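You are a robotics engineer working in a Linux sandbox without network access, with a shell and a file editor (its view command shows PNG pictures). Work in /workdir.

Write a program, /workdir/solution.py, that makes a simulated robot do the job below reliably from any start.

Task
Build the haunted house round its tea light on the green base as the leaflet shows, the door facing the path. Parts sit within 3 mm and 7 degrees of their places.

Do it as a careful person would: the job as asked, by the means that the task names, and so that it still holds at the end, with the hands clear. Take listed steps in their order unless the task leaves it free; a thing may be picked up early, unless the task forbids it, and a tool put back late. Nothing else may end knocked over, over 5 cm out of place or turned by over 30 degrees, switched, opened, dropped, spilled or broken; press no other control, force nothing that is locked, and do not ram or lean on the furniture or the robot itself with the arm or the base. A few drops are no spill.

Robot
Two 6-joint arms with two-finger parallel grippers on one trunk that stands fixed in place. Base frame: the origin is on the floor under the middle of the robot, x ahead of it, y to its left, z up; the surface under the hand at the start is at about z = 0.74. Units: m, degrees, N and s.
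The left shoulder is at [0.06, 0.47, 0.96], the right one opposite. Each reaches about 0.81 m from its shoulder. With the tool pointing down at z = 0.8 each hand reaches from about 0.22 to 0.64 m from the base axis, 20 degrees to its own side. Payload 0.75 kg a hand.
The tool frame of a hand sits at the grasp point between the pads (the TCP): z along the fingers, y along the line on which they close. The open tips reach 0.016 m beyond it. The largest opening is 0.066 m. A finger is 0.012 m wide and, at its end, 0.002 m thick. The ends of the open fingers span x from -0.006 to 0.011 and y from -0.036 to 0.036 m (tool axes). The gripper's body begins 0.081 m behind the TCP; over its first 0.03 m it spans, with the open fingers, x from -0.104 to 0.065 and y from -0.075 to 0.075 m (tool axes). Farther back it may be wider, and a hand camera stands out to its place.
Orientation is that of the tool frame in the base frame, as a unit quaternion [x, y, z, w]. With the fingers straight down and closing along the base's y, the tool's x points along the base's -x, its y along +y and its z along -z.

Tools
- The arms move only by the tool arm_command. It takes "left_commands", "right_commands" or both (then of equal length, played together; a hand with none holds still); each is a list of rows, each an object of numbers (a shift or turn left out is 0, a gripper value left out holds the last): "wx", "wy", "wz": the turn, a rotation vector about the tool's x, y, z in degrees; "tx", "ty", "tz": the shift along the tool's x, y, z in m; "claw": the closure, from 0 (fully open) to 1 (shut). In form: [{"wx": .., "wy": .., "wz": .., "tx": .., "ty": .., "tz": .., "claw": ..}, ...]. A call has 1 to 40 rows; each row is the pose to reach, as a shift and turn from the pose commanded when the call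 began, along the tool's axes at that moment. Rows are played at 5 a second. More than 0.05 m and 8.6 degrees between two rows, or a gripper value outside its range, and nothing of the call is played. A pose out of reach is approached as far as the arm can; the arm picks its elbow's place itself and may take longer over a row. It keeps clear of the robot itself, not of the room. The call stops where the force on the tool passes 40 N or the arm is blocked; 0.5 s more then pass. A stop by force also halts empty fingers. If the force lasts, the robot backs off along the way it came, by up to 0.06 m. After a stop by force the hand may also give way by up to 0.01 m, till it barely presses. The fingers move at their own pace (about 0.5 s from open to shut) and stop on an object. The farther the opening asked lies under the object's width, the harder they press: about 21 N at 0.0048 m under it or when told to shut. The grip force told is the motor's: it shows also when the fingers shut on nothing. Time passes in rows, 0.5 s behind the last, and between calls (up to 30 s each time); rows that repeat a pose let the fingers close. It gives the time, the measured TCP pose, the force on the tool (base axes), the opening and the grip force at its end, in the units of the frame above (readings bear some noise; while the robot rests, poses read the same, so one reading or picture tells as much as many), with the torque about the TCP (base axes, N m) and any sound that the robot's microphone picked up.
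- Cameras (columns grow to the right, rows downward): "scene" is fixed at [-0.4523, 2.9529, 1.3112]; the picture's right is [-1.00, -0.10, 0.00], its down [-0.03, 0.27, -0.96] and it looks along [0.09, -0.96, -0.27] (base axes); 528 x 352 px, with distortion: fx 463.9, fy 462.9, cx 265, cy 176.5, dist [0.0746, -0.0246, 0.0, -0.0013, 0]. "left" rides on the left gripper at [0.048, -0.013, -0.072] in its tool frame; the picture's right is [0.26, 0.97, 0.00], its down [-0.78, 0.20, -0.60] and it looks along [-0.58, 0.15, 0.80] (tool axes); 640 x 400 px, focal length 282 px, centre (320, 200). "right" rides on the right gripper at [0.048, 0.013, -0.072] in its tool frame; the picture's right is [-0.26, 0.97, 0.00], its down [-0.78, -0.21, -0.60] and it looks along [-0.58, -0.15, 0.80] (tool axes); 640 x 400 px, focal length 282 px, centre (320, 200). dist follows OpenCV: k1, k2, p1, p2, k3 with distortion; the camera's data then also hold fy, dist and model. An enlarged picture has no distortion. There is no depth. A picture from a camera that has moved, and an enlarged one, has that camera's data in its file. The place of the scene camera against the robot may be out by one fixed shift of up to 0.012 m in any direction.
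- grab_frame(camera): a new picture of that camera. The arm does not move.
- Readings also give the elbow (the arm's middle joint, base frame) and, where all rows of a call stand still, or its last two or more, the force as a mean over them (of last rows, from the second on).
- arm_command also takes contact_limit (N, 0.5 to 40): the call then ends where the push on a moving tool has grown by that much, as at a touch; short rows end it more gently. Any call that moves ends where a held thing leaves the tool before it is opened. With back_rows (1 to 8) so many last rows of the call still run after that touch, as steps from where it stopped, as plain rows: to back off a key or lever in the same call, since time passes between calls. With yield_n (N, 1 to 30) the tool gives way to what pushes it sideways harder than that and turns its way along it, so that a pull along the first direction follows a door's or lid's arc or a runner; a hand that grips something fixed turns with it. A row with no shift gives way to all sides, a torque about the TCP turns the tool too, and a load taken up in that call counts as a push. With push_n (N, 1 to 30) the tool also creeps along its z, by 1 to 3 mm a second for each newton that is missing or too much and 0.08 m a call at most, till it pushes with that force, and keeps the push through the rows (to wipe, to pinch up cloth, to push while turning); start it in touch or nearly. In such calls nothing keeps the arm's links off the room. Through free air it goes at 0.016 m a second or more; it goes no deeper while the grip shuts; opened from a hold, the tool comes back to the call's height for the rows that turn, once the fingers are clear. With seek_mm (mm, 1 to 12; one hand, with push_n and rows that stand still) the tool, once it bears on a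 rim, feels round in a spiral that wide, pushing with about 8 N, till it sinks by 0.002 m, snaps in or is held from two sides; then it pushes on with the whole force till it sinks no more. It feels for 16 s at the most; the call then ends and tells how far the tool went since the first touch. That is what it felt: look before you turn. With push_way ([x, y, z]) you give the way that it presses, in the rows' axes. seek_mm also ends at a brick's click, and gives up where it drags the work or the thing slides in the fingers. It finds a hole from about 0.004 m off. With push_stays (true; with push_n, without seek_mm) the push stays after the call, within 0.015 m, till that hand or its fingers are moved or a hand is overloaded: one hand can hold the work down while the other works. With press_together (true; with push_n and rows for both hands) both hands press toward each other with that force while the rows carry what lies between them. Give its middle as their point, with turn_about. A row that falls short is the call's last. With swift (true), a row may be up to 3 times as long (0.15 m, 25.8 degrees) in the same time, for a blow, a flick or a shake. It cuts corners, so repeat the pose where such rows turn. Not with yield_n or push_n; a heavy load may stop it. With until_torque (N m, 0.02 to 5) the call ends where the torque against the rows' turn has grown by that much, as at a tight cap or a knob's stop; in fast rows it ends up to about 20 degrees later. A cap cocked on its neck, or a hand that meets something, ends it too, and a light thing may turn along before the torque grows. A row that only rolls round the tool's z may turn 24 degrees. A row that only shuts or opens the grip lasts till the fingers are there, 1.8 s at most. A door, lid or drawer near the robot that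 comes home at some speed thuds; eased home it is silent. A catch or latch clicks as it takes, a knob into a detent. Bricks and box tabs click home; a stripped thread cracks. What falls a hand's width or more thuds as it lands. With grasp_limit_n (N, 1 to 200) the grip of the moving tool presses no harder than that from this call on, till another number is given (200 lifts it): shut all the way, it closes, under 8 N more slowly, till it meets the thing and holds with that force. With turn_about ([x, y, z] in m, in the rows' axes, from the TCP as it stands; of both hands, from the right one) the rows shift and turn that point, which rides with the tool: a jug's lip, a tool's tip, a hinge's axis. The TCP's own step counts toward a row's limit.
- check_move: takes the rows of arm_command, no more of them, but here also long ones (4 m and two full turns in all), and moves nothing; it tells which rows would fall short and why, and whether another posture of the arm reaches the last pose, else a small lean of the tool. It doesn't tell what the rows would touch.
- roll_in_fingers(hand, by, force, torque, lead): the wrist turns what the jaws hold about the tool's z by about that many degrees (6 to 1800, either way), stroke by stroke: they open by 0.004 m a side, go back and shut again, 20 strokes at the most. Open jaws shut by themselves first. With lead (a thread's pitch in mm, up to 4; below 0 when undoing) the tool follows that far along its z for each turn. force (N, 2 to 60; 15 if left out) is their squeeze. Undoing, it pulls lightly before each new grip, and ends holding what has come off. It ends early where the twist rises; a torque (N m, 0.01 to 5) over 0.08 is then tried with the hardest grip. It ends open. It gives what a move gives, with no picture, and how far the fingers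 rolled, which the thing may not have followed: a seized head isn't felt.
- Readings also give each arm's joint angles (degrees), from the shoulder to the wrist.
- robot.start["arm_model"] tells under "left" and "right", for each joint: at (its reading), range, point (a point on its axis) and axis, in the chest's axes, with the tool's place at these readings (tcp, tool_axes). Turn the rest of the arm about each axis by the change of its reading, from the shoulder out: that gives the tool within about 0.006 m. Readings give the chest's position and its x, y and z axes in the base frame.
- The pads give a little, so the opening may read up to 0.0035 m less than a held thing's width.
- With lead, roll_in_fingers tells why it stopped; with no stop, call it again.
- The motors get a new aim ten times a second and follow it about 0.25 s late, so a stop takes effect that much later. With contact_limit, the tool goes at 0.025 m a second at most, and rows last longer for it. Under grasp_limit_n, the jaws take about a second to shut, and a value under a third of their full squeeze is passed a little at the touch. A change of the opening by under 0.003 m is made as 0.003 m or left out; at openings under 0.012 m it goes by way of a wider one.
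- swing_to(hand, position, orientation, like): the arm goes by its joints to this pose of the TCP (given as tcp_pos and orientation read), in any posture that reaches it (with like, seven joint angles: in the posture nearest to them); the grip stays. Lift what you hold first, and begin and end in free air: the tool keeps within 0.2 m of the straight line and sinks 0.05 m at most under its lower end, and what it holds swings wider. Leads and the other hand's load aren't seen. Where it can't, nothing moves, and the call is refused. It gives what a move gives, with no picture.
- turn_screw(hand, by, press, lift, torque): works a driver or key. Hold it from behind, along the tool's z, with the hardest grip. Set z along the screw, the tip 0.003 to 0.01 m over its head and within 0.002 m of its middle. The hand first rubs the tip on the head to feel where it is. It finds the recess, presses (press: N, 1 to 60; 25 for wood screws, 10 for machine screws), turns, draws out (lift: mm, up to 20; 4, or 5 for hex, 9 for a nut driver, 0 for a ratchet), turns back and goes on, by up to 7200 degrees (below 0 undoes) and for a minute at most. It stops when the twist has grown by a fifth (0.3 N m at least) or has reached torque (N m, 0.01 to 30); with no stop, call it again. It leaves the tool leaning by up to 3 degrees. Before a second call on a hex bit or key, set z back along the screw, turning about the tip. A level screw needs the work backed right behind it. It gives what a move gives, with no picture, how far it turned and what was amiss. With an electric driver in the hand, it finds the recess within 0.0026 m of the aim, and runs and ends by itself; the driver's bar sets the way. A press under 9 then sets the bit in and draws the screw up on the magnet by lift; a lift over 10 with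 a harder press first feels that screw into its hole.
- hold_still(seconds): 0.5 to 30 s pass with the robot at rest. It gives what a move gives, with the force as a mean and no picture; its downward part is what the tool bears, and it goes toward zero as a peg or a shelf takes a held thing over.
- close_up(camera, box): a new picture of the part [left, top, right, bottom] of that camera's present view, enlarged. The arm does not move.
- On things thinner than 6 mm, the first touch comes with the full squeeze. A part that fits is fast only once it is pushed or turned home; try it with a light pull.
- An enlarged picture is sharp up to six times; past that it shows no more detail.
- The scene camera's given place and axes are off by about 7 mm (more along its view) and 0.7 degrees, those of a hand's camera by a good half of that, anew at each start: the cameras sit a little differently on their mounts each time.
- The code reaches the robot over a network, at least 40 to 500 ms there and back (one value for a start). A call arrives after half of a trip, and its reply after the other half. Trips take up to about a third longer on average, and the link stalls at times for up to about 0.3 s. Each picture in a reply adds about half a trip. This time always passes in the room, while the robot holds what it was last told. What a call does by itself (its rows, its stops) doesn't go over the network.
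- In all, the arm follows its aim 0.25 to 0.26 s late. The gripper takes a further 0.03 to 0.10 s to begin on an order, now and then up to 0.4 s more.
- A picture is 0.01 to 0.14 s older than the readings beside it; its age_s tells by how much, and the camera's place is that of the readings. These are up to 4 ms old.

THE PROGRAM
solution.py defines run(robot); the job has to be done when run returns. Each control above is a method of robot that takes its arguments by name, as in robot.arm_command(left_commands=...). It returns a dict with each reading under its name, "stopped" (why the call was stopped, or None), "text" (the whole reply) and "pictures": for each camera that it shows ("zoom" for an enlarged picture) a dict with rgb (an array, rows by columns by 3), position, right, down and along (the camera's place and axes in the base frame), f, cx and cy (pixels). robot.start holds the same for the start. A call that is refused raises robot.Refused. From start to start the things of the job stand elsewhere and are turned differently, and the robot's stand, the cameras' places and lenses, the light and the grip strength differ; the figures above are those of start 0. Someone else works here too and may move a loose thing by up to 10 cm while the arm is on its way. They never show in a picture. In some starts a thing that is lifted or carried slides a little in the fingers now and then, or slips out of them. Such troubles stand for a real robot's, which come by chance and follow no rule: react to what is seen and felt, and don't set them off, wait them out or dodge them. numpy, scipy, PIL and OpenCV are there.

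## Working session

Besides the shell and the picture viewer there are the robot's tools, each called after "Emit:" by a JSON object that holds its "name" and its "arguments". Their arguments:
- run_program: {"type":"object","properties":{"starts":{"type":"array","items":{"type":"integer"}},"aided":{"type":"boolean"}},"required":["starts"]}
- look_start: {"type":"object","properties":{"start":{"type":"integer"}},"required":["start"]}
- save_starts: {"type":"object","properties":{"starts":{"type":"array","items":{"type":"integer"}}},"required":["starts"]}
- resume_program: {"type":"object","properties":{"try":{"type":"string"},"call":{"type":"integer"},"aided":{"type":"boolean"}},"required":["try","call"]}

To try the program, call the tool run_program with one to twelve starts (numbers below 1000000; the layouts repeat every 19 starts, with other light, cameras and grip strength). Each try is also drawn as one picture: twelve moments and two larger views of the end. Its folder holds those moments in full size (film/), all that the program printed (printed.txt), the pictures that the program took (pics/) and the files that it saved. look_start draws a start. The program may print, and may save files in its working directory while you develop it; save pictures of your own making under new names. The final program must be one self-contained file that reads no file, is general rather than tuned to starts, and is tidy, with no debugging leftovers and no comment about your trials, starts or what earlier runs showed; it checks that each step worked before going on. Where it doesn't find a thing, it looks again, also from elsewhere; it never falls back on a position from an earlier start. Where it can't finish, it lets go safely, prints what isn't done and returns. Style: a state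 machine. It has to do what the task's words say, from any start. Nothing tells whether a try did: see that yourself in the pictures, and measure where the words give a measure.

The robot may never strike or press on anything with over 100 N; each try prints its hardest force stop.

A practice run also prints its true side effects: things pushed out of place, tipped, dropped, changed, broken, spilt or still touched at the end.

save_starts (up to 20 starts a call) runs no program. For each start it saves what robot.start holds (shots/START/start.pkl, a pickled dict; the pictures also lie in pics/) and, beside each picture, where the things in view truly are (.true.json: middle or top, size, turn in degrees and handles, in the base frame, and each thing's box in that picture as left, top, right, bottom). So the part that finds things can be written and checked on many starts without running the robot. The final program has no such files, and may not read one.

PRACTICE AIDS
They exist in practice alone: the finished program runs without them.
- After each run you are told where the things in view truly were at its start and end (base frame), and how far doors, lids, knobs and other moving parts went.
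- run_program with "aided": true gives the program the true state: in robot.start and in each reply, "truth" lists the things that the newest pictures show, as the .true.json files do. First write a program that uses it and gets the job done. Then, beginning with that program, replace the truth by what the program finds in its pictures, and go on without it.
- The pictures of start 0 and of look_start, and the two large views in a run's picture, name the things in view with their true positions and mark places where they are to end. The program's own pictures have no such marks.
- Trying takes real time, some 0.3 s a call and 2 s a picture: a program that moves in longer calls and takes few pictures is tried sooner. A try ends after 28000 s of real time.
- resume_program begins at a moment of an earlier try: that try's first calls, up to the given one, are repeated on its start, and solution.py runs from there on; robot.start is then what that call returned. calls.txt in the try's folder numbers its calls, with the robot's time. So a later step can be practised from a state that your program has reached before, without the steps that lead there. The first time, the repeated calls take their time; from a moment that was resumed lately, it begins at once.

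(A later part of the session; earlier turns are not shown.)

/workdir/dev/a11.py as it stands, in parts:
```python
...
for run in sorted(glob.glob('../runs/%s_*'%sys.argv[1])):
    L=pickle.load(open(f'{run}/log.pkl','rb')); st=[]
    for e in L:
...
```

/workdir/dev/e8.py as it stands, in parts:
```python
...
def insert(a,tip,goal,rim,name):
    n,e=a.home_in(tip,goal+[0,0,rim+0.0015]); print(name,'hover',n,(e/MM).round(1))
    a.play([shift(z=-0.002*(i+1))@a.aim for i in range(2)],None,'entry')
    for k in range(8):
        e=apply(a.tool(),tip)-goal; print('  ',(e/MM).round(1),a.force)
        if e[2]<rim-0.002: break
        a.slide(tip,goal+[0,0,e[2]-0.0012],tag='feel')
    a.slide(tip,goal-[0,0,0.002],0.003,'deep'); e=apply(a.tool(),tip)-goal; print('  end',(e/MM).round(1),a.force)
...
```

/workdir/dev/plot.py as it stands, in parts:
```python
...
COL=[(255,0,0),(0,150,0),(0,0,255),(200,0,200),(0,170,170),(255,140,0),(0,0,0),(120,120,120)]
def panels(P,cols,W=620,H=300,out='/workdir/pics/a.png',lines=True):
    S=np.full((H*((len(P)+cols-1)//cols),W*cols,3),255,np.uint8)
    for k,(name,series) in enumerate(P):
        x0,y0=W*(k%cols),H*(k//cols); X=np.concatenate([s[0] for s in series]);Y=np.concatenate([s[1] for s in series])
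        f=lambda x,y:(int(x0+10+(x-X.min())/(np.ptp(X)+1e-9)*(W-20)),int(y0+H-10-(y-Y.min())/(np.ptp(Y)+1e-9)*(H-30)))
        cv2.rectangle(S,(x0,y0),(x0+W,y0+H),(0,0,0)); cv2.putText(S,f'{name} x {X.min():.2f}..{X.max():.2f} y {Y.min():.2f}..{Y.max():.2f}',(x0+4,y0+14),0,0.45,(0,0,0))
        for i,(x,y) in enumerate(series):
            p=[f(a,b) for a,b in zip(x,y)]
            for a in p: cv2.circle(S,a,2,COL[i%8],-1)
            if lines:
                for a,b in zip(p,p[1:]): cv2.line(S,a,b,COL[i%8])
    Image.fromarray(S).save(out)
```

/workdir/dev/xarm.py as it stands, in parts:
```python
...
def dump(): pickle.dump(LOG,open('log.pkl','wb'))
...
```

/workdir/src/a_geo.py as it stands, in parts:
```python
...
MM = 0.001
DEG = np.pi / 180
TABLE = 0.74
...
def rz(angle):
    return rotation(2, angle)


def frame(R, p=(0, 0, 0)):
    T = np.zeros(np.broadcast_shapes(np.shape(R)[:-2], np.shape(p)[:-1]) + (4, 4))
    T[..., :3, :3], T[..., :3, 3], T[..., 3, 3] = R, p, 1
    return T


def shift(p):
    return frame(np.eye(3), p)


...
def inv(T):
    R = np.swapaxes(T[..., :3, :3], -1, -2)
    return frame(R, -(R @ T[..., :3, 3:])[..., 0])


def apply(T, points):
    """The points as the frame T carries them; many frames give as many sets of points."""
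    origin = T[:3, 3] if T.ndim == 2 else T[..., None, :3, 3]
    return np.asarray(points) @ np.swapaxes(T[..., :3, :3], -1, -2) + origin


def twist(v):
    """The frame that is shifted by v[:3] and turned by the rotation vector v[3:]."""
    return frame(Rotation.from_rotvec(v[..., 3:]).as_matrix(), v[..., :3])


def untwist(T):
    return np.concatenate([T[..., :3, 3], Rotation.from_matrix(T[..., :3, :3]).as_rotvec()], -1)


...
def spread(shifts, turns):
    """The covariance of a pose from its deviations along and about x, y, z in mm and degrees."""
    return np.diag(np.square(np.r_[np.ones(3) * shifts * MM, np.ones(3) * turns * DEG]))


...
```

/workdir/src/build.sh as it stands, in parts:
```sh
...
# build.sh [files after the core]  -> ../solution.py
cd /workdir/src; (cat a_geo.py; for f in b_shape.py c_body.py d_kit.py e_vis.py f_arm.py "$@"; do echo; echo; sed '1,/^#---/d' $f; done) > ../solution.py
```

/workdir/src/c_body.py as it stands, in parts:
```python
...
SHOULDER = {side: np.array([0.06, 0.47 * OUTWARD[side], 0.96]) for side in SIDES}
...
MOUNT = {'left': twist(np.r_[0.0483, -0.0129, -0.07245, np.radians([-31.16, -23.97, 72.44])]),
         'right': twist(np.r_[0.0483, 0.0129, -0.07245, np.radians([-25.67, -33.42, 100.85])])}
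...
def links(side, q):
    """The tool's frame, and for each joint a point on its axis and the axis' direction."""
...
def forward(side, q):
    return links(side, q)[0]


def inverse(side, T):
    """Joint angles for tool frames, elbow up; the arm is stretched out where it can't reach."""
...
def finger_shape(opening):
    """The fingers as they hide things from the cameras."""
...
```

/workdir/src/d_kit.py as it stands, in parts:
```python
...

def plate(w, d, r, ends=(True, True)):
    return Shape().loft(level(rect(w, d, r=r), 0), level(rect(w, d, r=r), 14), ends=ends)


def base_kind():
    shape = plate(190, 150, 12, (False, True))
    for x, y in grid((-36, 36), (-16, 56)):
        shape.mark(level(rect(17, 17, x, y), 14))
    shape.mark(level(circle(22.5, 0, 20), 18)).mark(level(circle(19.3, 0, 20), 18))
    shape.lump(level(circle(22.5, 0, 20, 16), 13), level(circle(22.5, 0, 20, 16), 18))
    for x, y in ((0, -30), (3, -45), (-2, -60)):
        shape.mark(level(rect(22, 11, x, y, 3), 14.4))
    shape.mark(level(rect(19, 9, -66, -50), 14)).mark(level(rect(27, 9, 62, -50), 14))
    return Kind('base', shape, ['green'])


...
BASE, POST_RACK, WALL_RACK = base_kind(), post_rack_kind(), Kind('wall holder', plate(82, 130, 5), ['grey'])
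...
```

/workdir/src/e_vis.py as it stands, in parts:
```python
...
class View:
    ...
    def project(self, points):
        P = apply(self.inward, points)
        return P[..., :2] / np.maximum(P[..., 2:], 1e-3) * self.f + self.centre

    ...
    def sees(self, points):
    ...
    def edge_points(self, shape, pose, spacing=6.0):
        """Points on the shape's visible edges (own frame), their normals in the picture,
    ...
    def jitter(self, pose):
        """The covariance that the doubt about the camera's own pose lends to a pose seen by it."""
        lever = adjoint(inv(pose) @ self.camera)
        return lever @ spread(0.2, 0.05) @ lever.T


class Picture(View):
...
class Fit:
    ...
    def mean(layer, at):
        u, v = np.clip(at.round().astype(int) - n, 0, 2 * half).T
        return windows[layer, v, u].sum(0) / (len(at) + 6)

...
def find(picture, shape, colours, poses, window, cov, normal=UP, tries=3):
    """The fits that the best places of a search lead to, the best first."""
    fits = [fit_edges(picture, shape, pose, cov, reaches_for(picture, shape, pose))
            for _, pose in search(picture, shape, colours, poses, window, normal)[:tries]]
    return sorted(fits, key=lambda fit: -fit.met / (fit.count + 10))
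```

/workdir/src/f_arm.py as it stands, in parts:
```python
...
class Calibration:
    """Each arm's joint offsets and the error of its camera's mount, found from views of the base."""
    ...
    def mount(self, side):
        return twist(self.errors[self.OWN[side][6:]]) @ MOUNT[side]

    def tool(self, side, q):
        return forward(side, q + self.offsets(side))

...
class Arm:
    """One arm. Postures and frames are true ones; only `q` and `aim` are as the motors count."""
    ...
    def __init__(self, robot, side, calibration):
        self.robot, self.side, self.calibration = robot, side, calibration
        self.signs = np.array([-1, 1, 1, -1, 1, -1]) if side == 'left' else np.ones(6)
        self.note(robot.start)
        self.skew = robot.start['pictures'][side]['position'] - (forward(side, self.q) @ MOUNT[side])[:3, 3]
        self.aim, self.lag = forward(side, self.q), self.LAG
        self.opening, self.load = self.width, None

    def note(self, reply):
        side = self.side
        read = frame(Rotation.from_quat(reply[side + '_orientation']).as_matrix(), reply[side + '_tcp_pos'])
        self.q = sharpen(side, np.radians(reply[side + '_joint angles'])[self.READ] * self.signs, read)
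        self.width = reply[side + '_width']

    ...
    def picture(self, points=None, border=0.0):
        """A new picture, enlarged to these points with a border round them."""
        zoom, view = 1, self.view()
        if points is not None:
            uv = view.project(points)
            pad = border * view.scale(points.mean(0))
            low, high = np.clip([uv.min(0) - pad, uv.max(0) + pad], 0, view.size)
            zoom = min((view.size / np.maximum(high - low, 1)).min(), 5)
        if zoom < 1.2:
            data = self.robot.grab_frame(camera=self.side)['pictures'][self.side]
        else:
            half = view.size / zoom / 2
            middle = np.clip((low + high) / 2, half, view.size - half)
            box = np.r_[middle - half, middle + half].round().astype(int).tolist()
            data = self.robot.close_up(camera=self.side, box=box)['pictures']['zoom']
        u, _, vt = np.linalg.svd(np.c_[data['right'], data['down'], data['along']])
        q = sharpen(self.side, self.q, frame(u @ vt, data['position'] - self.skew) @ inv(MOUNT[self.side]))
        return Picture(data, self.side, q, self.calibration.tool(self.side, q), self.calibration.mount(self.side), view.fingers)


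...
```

```bash
mkdir -p /workdir/tools; cd /workdir/tools
cat > rp.py <<'E'
"""offline helpers: recorded runs, overlays"""
import sys,pickle,glob,json,os,cv2,re
sys.path.insert(0,'/workdir/src')
import numpy as np
from PIL import Image
np.set_printoptions(precision=2,suppress=True,linewidth=200)
def rundir(n): return glob.glob(f'/workdir/runs/{n:03d}_*')[0] if isinstance(n,int) else n
def runs(k): return sorted(glob.glob(f'/workdir/runs/{k:03d}_*'),key=lambda d:int(d.split('start')[1]))
def load(d):
    L=pickle.load(open(d+'/log.pkl','rb'))
    for i,(name,kw,r) in enumerate(L):
        if isinstance(r,dict):
            for k,p in r['pictures'].items(): p['file']=f'{d}/pics/{i:03d}_{k}.png'
    return L
def withrgb(r):
    r=dict(r); r['pictures']={k:dict(p,rgb=np.array(Image.open(p['file']).convert('RGB'))) for k,p in r['pictures'].items()}; return r
class End(BaseException): pass
class Replay:
    class Refused(Exception): pass
    def __init__(s,d,until=10**9): s.L=load(d); s.start=withrgb(s.L[0][2]); s.i=0; s.until=until
    def __getattr__(s,name):
        def call(**kw):
            s.i+=1
            if s.i>=len(s.L) or s.i>s.until: raise End('end')
            n,k,r=s.L[s.i]
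            if n!=name: raise End(f'diverged at {s.i}: {n} vs {name}')
            if isinstance(r,str): raise s.Refused(r)
            return withrgb(r)
        return call
def pictures(d,M,cal=None):
    """all pictures of a run as M.Picture"""
    R=Replay(d); cal=cal or M.Calibration(); arms={s:M.Arm(R,s,cal) for s in M.SIDES}; out=[]
    for i,(n,kw,r) in enumerate(R.L):
        if not i or isinstance(r,str): continue
        if n in('grab_frame','close_up'):
            a=arms[kw['camera']]; a.opening=a.width
            class One:
                def grab_frame(s,camera): return {'pictures':{camera:list(withrgb(r)['pictures'].values())[0]}}
            a.robot=One(); p=a.picture(); p.call=i; p.zoom=n=='close_up'; out.append(p)
        else:
            for s,a in arms.items():
                if s+'_tcp_pos' in r: a.note(r)
    return out
def sheet(ims,cols,out='/workdir/pics/a.png',sc=1):
    ims=[cv2.resize(i,None,fx=sc,fy=sc,interpolation=cv2.INTER_AREA) if sc!=1 else i for i in ims]
    H=max(i.shape[0] for i in ims);W=max(i.shape[1] for i in ims)
    S=np.zeros((H*((len(ims)+cols-1)//cols),W*cols,3),np.uint8)
    for k,i in enumerate(ims): S[H*(k//cols):H*(k//cols)+i.shape[0],W*(k%cols):W*(k%cols)+i.shape[1]]=i
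    if os.path.exists(out): os.remove(out)
    Image.fromarray(S).save(out)
def overlay(P,items,text='',spacing=3,im=None):
    from a_geo import apply
    im=(P.rgb if im is None else im).copy(); cols=[(255,0,255),(0,255,255),(255,255,0),(255,80,0),(0,120,255)]
    for i,(sh,T) in enumerate(items):
        pts,n,o=P.edge_points(sh,T,spacing)
        for u,v in P.project(apply(T,pts)): im[int(round(v)),int(round(u))]=cols[i%5]
    im=np.ascontiguousarray(im[::-1,::-1]); cv2.putText(im,text,(4,16),0,0.55,(0,255,0),2); return im
E
cat > t1.py <<'E'
from rp import *
import f_arm as M
from f_arm import *
TR={0:(.544,-.031,-17),1:(.49,.078,-167),4:(.53,.162,-5),10:(.485,.119,-170),14:(.537,-.011,-177),17:(.568,-.012,-180)}
out={}; ims=[]
for d in runs(19):
    n=int(d.split('start')[1]); x,y,a=TR[n]; B=frame(rz(a*DEG),(x,y,TABLE)); V=[]
    for p in pictures(d,M):
        if p.sees(apply(B,BASE.shape.corners)).mean()<0.5: continue
        F=find(p,BASE.shape,BASE.colours,B@frame(rz(np.radians([-8,-4,0,4,8]))),0.04,spread(30,5),tries=5)[0]
        if F.share>0.9: V.append((p.side,p.q,p.inward@F.pose,F.cov,p.jitter(F.pose),p.zoom))
        else: print(n,p.call,p.zoom,round(F.share,2)); ims.append(overlay(p,[(BASE.shape,F.pose)],f'{n} {p.call}'))
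    out[n]=V
pickle.dump(out,open('v19.pkl','wb'))
if ims: sheet(ims[:9],3)
E
time python t1.py
```

```text
Traceback (most recent call last):
  File "/workdir/tools/t1.py", line 8, in <module>
    for p in pictures(d,M):
             ~~~~~~~~^^^^^
  File "/workdir/tools/rp.py", line 32, in pictures
    R=Replay(d); cal=cal or M.Calibration(); arms={s:M.Arm(R,s,cal) for s in M.SIDES}; out=[]
  File "/workdir/tools/rp.py", line 20, in __init__
    def __init__(s,d,until=10**9): s.L=load(d); s.start=withrgb(s.L[0][2]); s.i=0; s.until=until
                                       ~~~~^^^
  File "/workdir/tools/rp.py", line 10, in load
    L=pickle.load(open(d+'/log.pkl','rb'))
                  ~~~~^^^^^^^^^^^^^^^^^^^
FileNotFoundError: [Errno 2] No such file or directory: '/workdir/runs/019_start0/log.pkl'

real	0m0.925s
user	0m0.938s
sys	0m0.096s
```

View /workdir/pics/a.png

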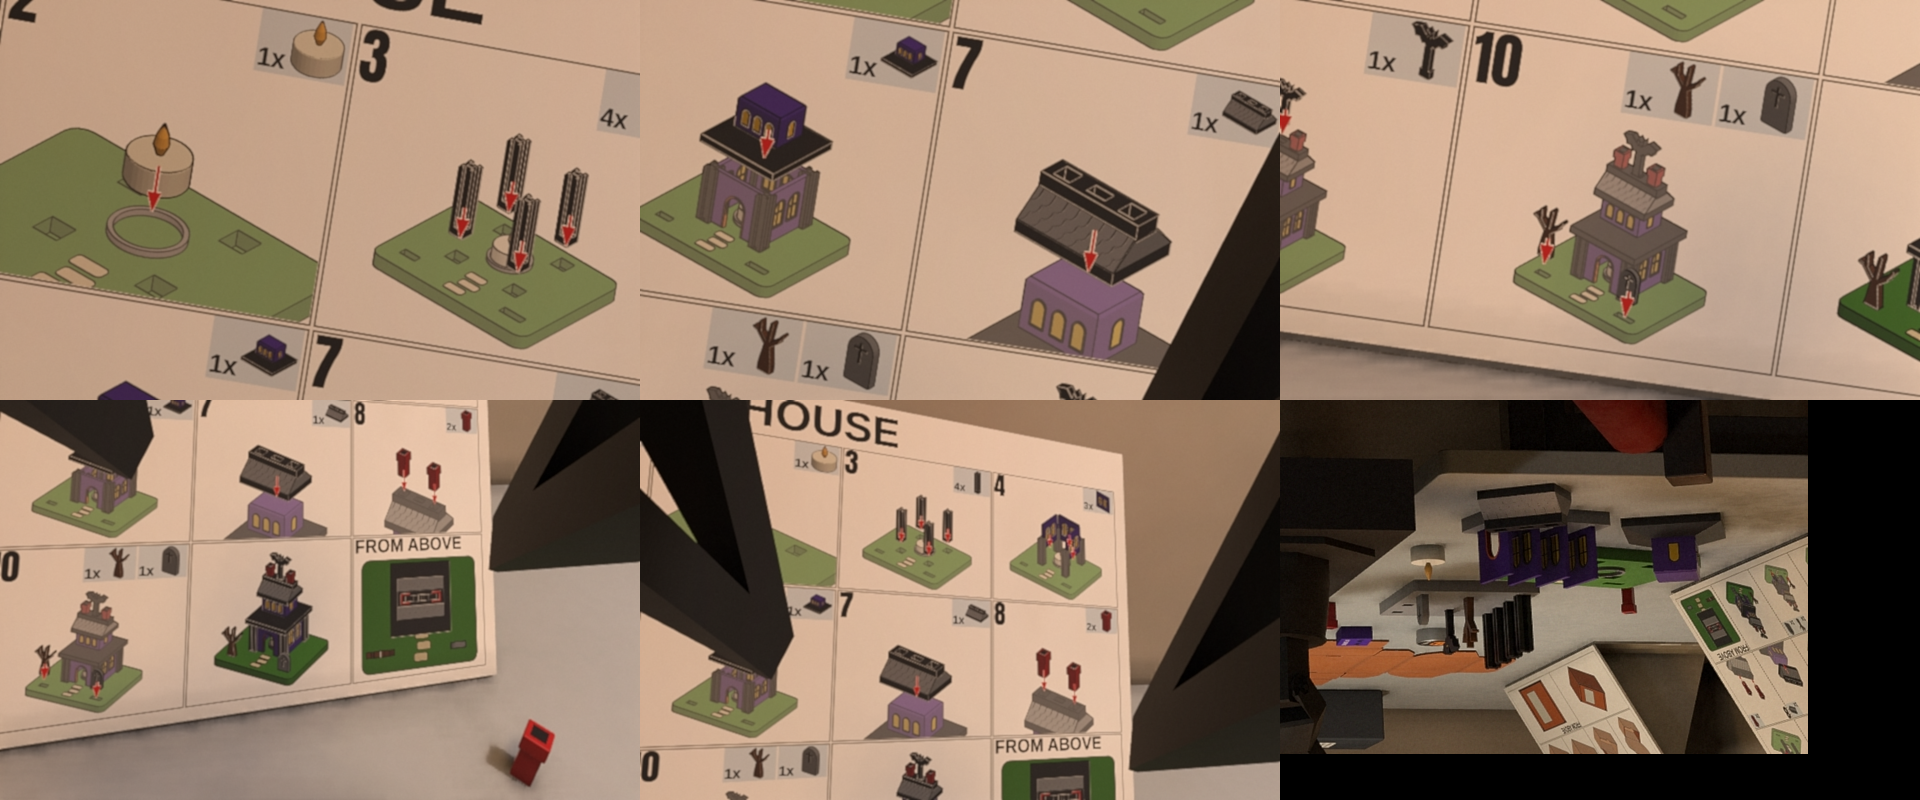

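```bash
cd /workdir; ls -la runs/019_start0 runs/018_start9; cat runs/019_start0/printed.txt | tail -5; tail -30 runs/019_start0/solution.py; ls
```

```text
runs/018_start9:
total 1540
drwxr-xr-x  4 agent agent    4096 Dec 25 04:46 .
drwxr-xr-x 31 agent agent    4096 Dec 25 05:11 ..
-rw-r--r--  1 agent agent    7314 Jan  1  1970 calls.txt
drwxr-xr-x  2 agent agent    4096 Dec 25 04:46 film
-rw-r--r--  1 agent agent 1325956 Jan  1  1970 film.png
-rw-r--r--  1 agent agent  192446 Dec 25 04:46 log.pkl
drwxr-xr-x  2 agent agent    4096 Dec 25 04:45 pics
-rw-r--r--  1 agent agent    2342 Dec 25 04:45 printed.txt
-rw-r--r--  1 agent agent   26119 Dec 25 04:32 solution.py

runs/019_start0:
total 1264
drwxr-xr-x  4 agent agent    4096 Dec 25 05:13 .
drwxr-xr-x 31 agent agent    4096 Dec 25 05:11 ..
-rw-r--r--  1 agent agent     809 Jan  1  1970 calls.txt
drwxr-xr-x  2 agent agent    4096 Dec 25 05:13 film
-rw-r--r--  1 agent agent 1220744 Jan  1  1970 film.png
drwxr-xr-x  2 agent agent    4096 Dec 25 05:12 pics
-rw-r--r--  1 agent agent     413 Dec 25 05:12 printed.txt
-rw-r--r--  1 agent agent   44621 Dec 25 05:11 solution.py
l [0.7, 0.52, 0.51] 385 True 0.3 | l [1.0, 1.0, 1.0] 454 True 25.2 | l [1.0, 1.0, 0.71] 408 True 7.1 | l [0.62] 344 False  | l [0.63] 344 False  | l [0.62] 344 False  | l [0.63] 344 False  | r [1.0, 1.0, 1.0] 497 True 0.1 | r [1.0, 1.0, 1.0] 446 True 1.9 | r [1.0, 1.0, 1.0] 363 True 3.0 | r [1.0] 326 True 16.9 | r [1.0] 368 True 14.7 | r [0.99] 330 True 8.1 | r [0.99] 330 True 5.6 | 
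 [ 0.5457 -0.0318] -17.45
    def study(arm, guess, window, turns):
        p = arm.picture(apply(guess, BASE.shape.corners), window)
        fits = find(p, BASE.shape, BASE.colours, guess @ frame(rz(np.radians(turns))), window, spread(20, 4))
        ok = fits and fits[0].share > 0.6 and fits[0].count > 80 and cal.add(p, fits[0])
        print(arm.side[0], [round(f.share, 2) for f in fits], fits[0].count, ok, round(cal.solve(), 1) if ok else '', end=' | ')
    for s in SIDES:
        arm = arms[s]
        for k, q in enumerate(views[s]):
            if k: arm.travel([q])
            p = arm.picture()
            guess = cal.places[-1] if cal.places else None
            if guess is None:
                fits = []
                for uv, area in p.blobs(BASE.colours, 800)[:3]:
                    at = p.onto(uv, UP * (TABLE + 0.014)) - UP * 0.014
                    fits += find(p, BASE.shape, BASE.colours, frame(rz(np.radians(np.arange(0, 360, 8))), at), 0.05, spread(20, 4))
                best = max(fits, key=lambda f: f.met, default=None)
                if best and best.share > 0.65 and best.count > 80: guess = best.pose
            if guess is not None and arm.view().sees(apply(guess, BASE.shape.corners)).mean() > 0.6: study(arm, guess, 0.03, (-6, 0, 6))
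        for _ in range(4):
            base = cal.places[-1]
            Q = lookouts(s, base[:3, 3], (0.27, 0.33, 0.4, 0.48), (40, 50, 62, 75, 85), range(-75, 76, 25), range(-90, 91, 30))
            P, r = arm_balls(s, Q, arm.balls())
            Q = Q[((P[..., 2] - r > TABLE + 0.15) & (P[..., 0] + r < 0.55) & (P[..., 1] * OUTWARD[s] - r > -0.2)).all(1)]
            q = max(Q, key=lambda q: cal.worth(s, q) - 0.5 * np.abs(q - arm.posture).max())
            arm.travel([q]); study(arm, base, 0.015, (0,))
        arm.travel([views[s][0]])
    print('\n', cal.places[-1][:2, 3].round(4), round(yaw_of(cal.places[-1]) / DEG, 2))


dev
pics
runs
shots
solution.py
src
start0
tools
```

```bash
cd /workdir/tools; sed -i "s/'1,\/^#---\/d'/'0,\/^#---\/d'/" ../src/build.sh; cat ../src/build.sh
cat >> rp.py <<'E'
def loadpic(f):
    p=json.load(open(f[:-4]+'.json')); p={k:(np.array(v) if isinstance(v,list) else v) for k,v in p.items()}
    p['rgb']=np.array(Image.open(f).convert('RGB')); return p
def pictures0(d,M,cal=None):
    """from the picture files alone (open fingers)"""
    n=int(d.split('start')[1]); st=pickle.load(open(f'/workdir/shots/{n}/start.pkl','rb'))
    class R: start=st
    cal=cal or M.Calibration(); arms={s:M.Arm(R,s,cal) for s in M.SIDES}; out=[]; side='left'
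    for f in sorted(glob.glob(d+'/pics/*.png')):
        i,k=os.path.basename(f)[:-4].split('_')
        if i=='000': continue
        if k!='zoom': side=k
        p=loadpic(f); u,_,vt=np.linalg.svd(np.c_[p['right'],p['down'],p['along']])
        q=M.inverse(side,M.frame(u@vt,p['position']-arms[side].skew)@M.inv(M.MOUNT[side]))
        P=M.Picture(p,side,q,cal.tool(side,q),cal.mount(side),M.finger_shape(0.066)); P.call=int(i); P.zoom=k=='zoom'; out.append(P)
    return out
E
sed -i 's/pictures(d,M)/pictures0(d,M)/' t1.py; time python t1.py
```

```text
#!/bin/bash
# build.sh [files after the core]  -> ../solution.py
cd /workdir/src; (cat a_geo.py; for f in b_shape.py c_body.py d_kit.py e_vis.py f_arm.py "$@"; do echo; echo; sed '0,/^#---/d' $f; done) > ../solution.py
0 6 False 0.79
0 7 True 0.53
1 16 True 0.64
1 22 True 0.64
1 24 True 0.63
1 36 False 0.86
1 40 True 0.75
10 29 False 0.83
10 36 False 0.8
10 37 True 0.62
14 7 True 0.62
14 45 True 0.71
14 47 True 0.71
17 13 False 0.83
real	0m17.717s
user	0m17.662s
sys	0m0.172s
```

View /workdir/pics/a.png

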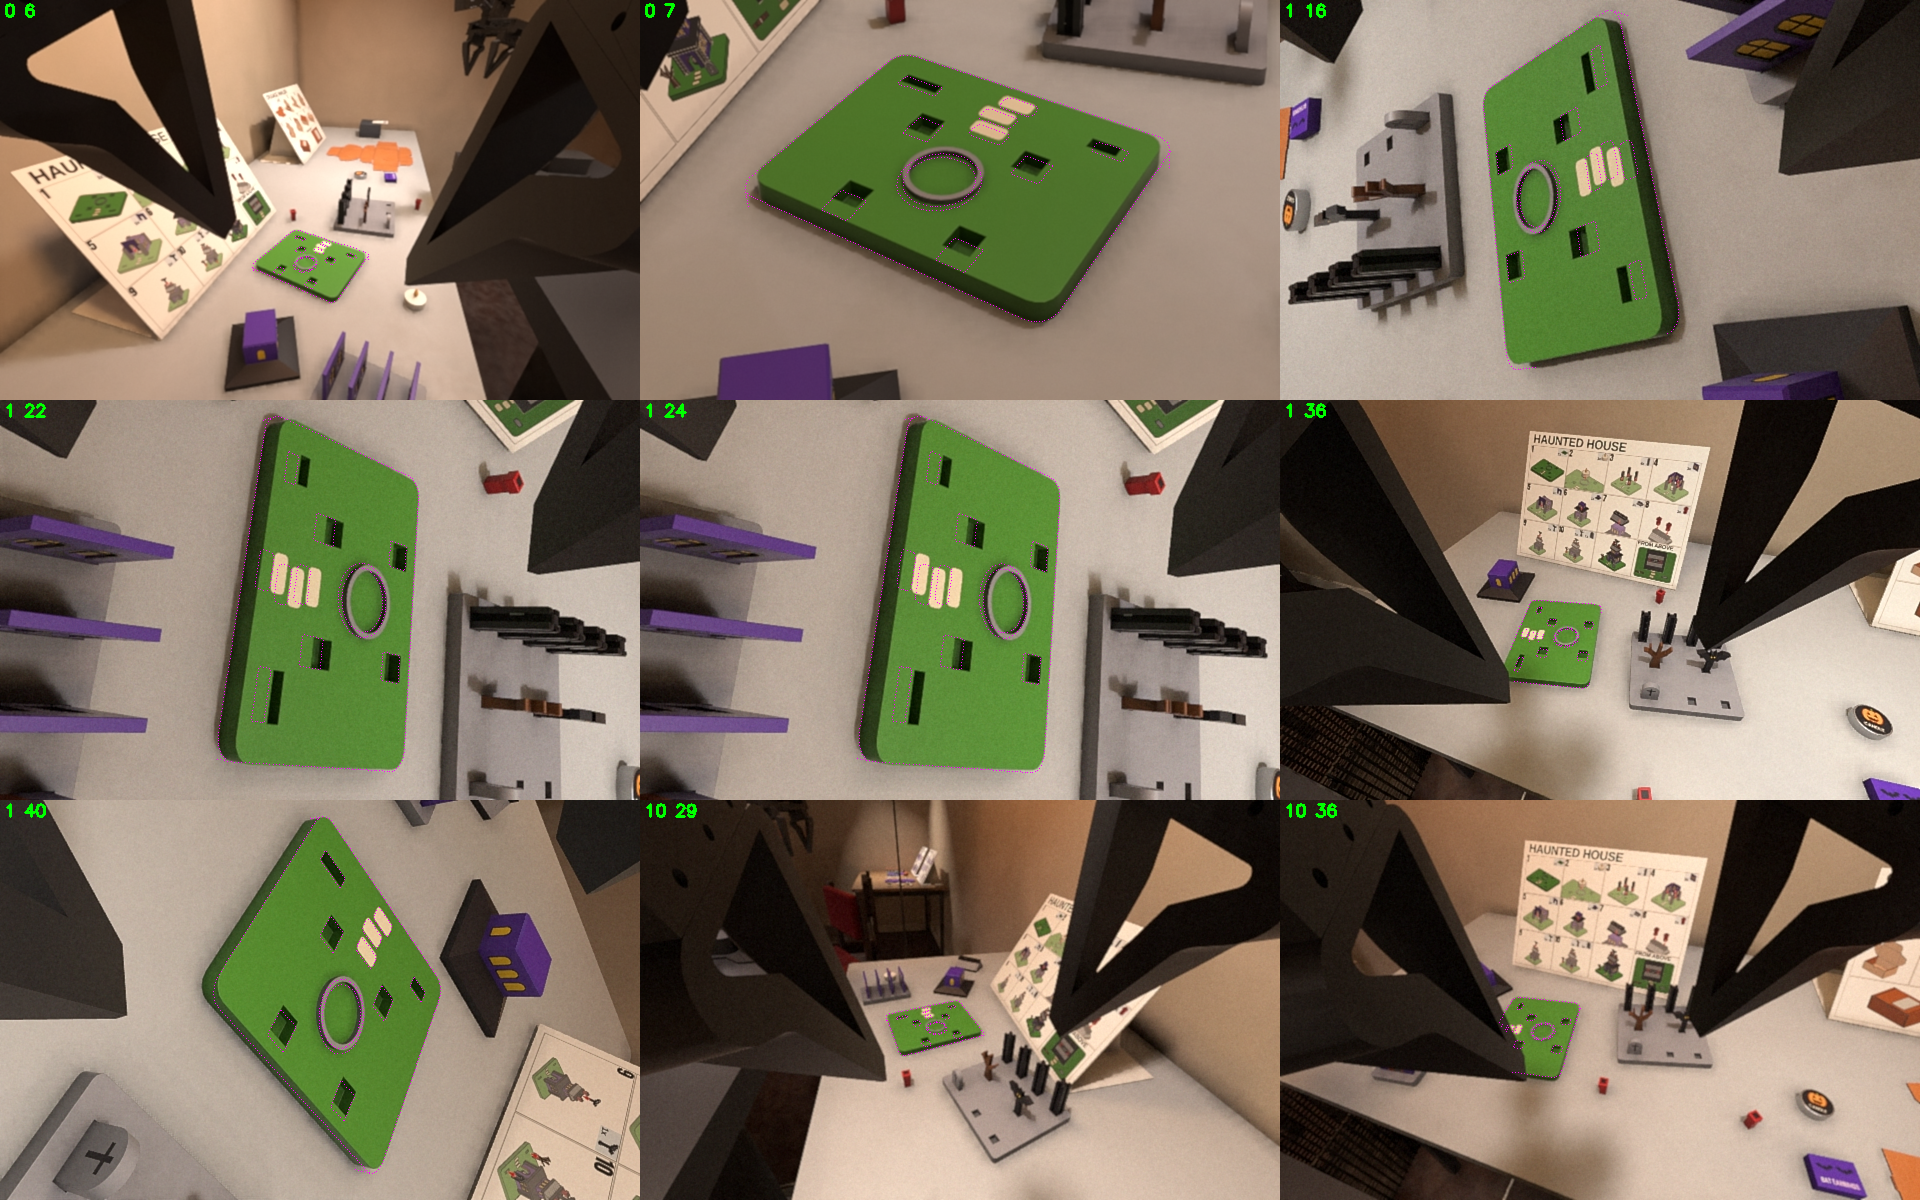

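```bash
cd /workdir/tools; sed -i 's/plate(190, 150, 12, (False, True))/plate(190, 150, 12)/; s/def plate(w, d, r, ends=(True, True)):/def plate(w, d, r):/; s/level(rect(w, d, r=r), 14), ends=ends)/level(rect(w, d, r=r), 14))/' ../src/d_kit.py; cp v19.pkl v19top.pkl; python t1.py
cat > t2.py <<'E'
from rp import *
from f_arm import *
from scipy.optimize import least_squares
TR={0:(.544,-.031,-17),1:(.49,.078,-167),4:(.53,.162,-5),10:(.485,.119,-170),14:(.537,-.011,-177),17:(.568,-.012,-180)}
def solve(V,B,extra,jit=1):
    # x: per arm 6 offsets, 6 mount, 6 W, 3 flex ; 3 base ; 1 focal
    sd=np.r_[np.tile(np.r_[Calibration.DOUBT,extra.get('W',[1e-6]*6),extra.get('flex',[1e-6]*3)],2),1,1,1,extra.get('f',1e-6)]
    Ls=[np.linalg.cholesky(np.linalg.inv(c+j*jit**2)).T for s,q,m,c,j,z in V]
    def res(y):
        x=y*sd; P=B@frame(rz(x[44]),(x[42],x[43],0)); r=[y]
        for (s,q,m,c,j,z),L in zip(V,Ls):
            a=x[:21] if s=='left' else x[21:42]
            T,pts,ax=links(s,q); arm=np.cross(ax,T[:3,3]-0.1*T[:3,2]-pts)[:,2]
            dq=a[:6].copy(); dq[[1,2,4]]+=-a[18:21]*arm[[1,2,4]]/0.3
            m2=m.copy(); m2[2,3]*=1+x[45]
            W=shift(SHOULDER[s])@twist(a[12:18])@shift(-SHOULDER[s])
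            r.append(L@untwist(inv(P)@W@forward(s,q+dq)@twist(a[6:12])@MOUNT[s]@m2))
        return np.concatenate(r)
    R=least_squares(res,np.zeros(46),method='lm'); x=R.x*sd
    return R.fun@R.fun,x,R.fun[46:].reshape(-1,6)
if __name__=='__main__':
  for f in('v19top.pkl','v19.pkl'):
    D=pickle.load(open(f,'rb'))
    for n,V in D.items():
        V=[v for v in V if v[5]]; x,y,a=TR[n]; B=frame(rz(a*DEG),(x,y,TABLE)); line=f'{f} {n:2d} n={len(V)}'
        for name,ex in (('W0',{}),('W',{'W':[3e-3]*3+[.4*DEG]*3}),('flex',{'flex':[.5*DEG]*3}),('f',{'f':0.01})):
            c,x,r=solve(V,B,ex,0.5); line+=f' | {name} {c:.0f} {x[42:44]/MM} {x[44]/DEG:.1f}'
            if name=='f': line+=f' f={x[45]*100:.2f}%'
        print(line)
E
time python t2.py
```

```text
1 19 True 0.55
10 36 False 0.77
10 37 True 0.86
17 13 False 0.86
v19top.pkl  0 n=13 | W0 207 [ 1.82 -1.46] -0.5 | W 45 [ 3.28 -1.78] -0.6 | flex 178 [ 1.47 -2.12] -0.5 | f 198 [ 1.85 -1.75] -0.5 f=-0.38%
v19top.pkl  1 n=9 | W0 98 [-2.36  1.82] -0.2 | W 62 [-1.69  5.28] -0.6 | flex 83 [-2.06  2.53] -0.2 | f 90 [-2.74  1.49] -0.2 f=0.33%
v19top.pkl  4 n=14 | W0 151 [-5.87  2.92] 0.8 | W 56 [-6.04  2.56] 0.8 | flex 131 [-6.11  2.58] 0.8 | f 149 [-5.95  2.81] 0.8 f=-0.17%
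v19top.pkl 10 n=12 | W0 472 [ 0.47 -0.87] 0.1 | W 45 [ 0.2  -0.57] -0.2 | flex 259 [ 0.03 -1.19] 0.2 | f 437 [-0.1  -1.28] 0.2 f=0.88%
v19top.pkl 14 n=11 | W0 67 [1.92 0.59] 0.1 | W 44 [2.23 1.92] 0.0 | flex 51 [2.51 0.33] 0.1 | f 55 [2.53 0.14] 0.2 f=-0.42%
v19top.pkl 17 n=14 | W0 179 [ 1.17 -3.25] 0.5 | W 45 [ 1.7 -2.6] 0.4 | flex 137 [ 2.37 -2.81] 0.4 | f 165 [ 1.66 -3.06] 0.4 f=-0.41%
v19.pkl  0 n=14 | W0 431 [ 3.29 -2.56] -0.5 | W 60 [ 3.89 -2.09] -0.6 | flex 283 [ 2.47 -3.35] -0.5 | f 406 [ 2.65 -2.5 ] -0.5 f=-0.52%
v19.pkl  1 n=12 | W0 184 [-3.26  2.86] -0.3 | W 73 [-2.14  5.63] -0.6 | flex 129 [-3.06  3.53] -0.3 | f 181 [-3.09  2.98] -0.3 f=-0.15%
v19.pkl  4 n=14 | W0 193 [-5.82  3.03] 0.8 | W 62 [-6.02  3.08] 0.8 | flex 169 [-6.09  2.52] 0.8 | f 182 [-6.01  2.8 ] 0.8 f=-0.36%
v19.pkl 10 n=12 | W0 456 [ 0.4  -0.86] 0.1 | W 48 [-0.13 -1.1 ] -0.1 | flex 240 [-0.02 -1.07] 0.2 | f 431 [-0.08 -1.2 ] 0.1 f=0.69%
v19.pkl 14 n=14 | W0 147 [1.56 1.51] 0.0 | W 74 [1.81 2.48] -0.0 | flex 117 [1.81 1.62] 0.0 | f 116 [2.14 1.12] 0.1 f=-0.51%
v19.pkl 17 n=14 | W0 226 [ 1.06 -3.33] 0.5 | W 75 [ 1.39 -2.46] 0.4 | flex 167 [ 2.42 -2.81] 0.4 | f 189 [ 1.81 -3.08] 0.4 f=-0.59%
real	1m14.588s
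user	1m14.659s
sys	0m0.084s
```

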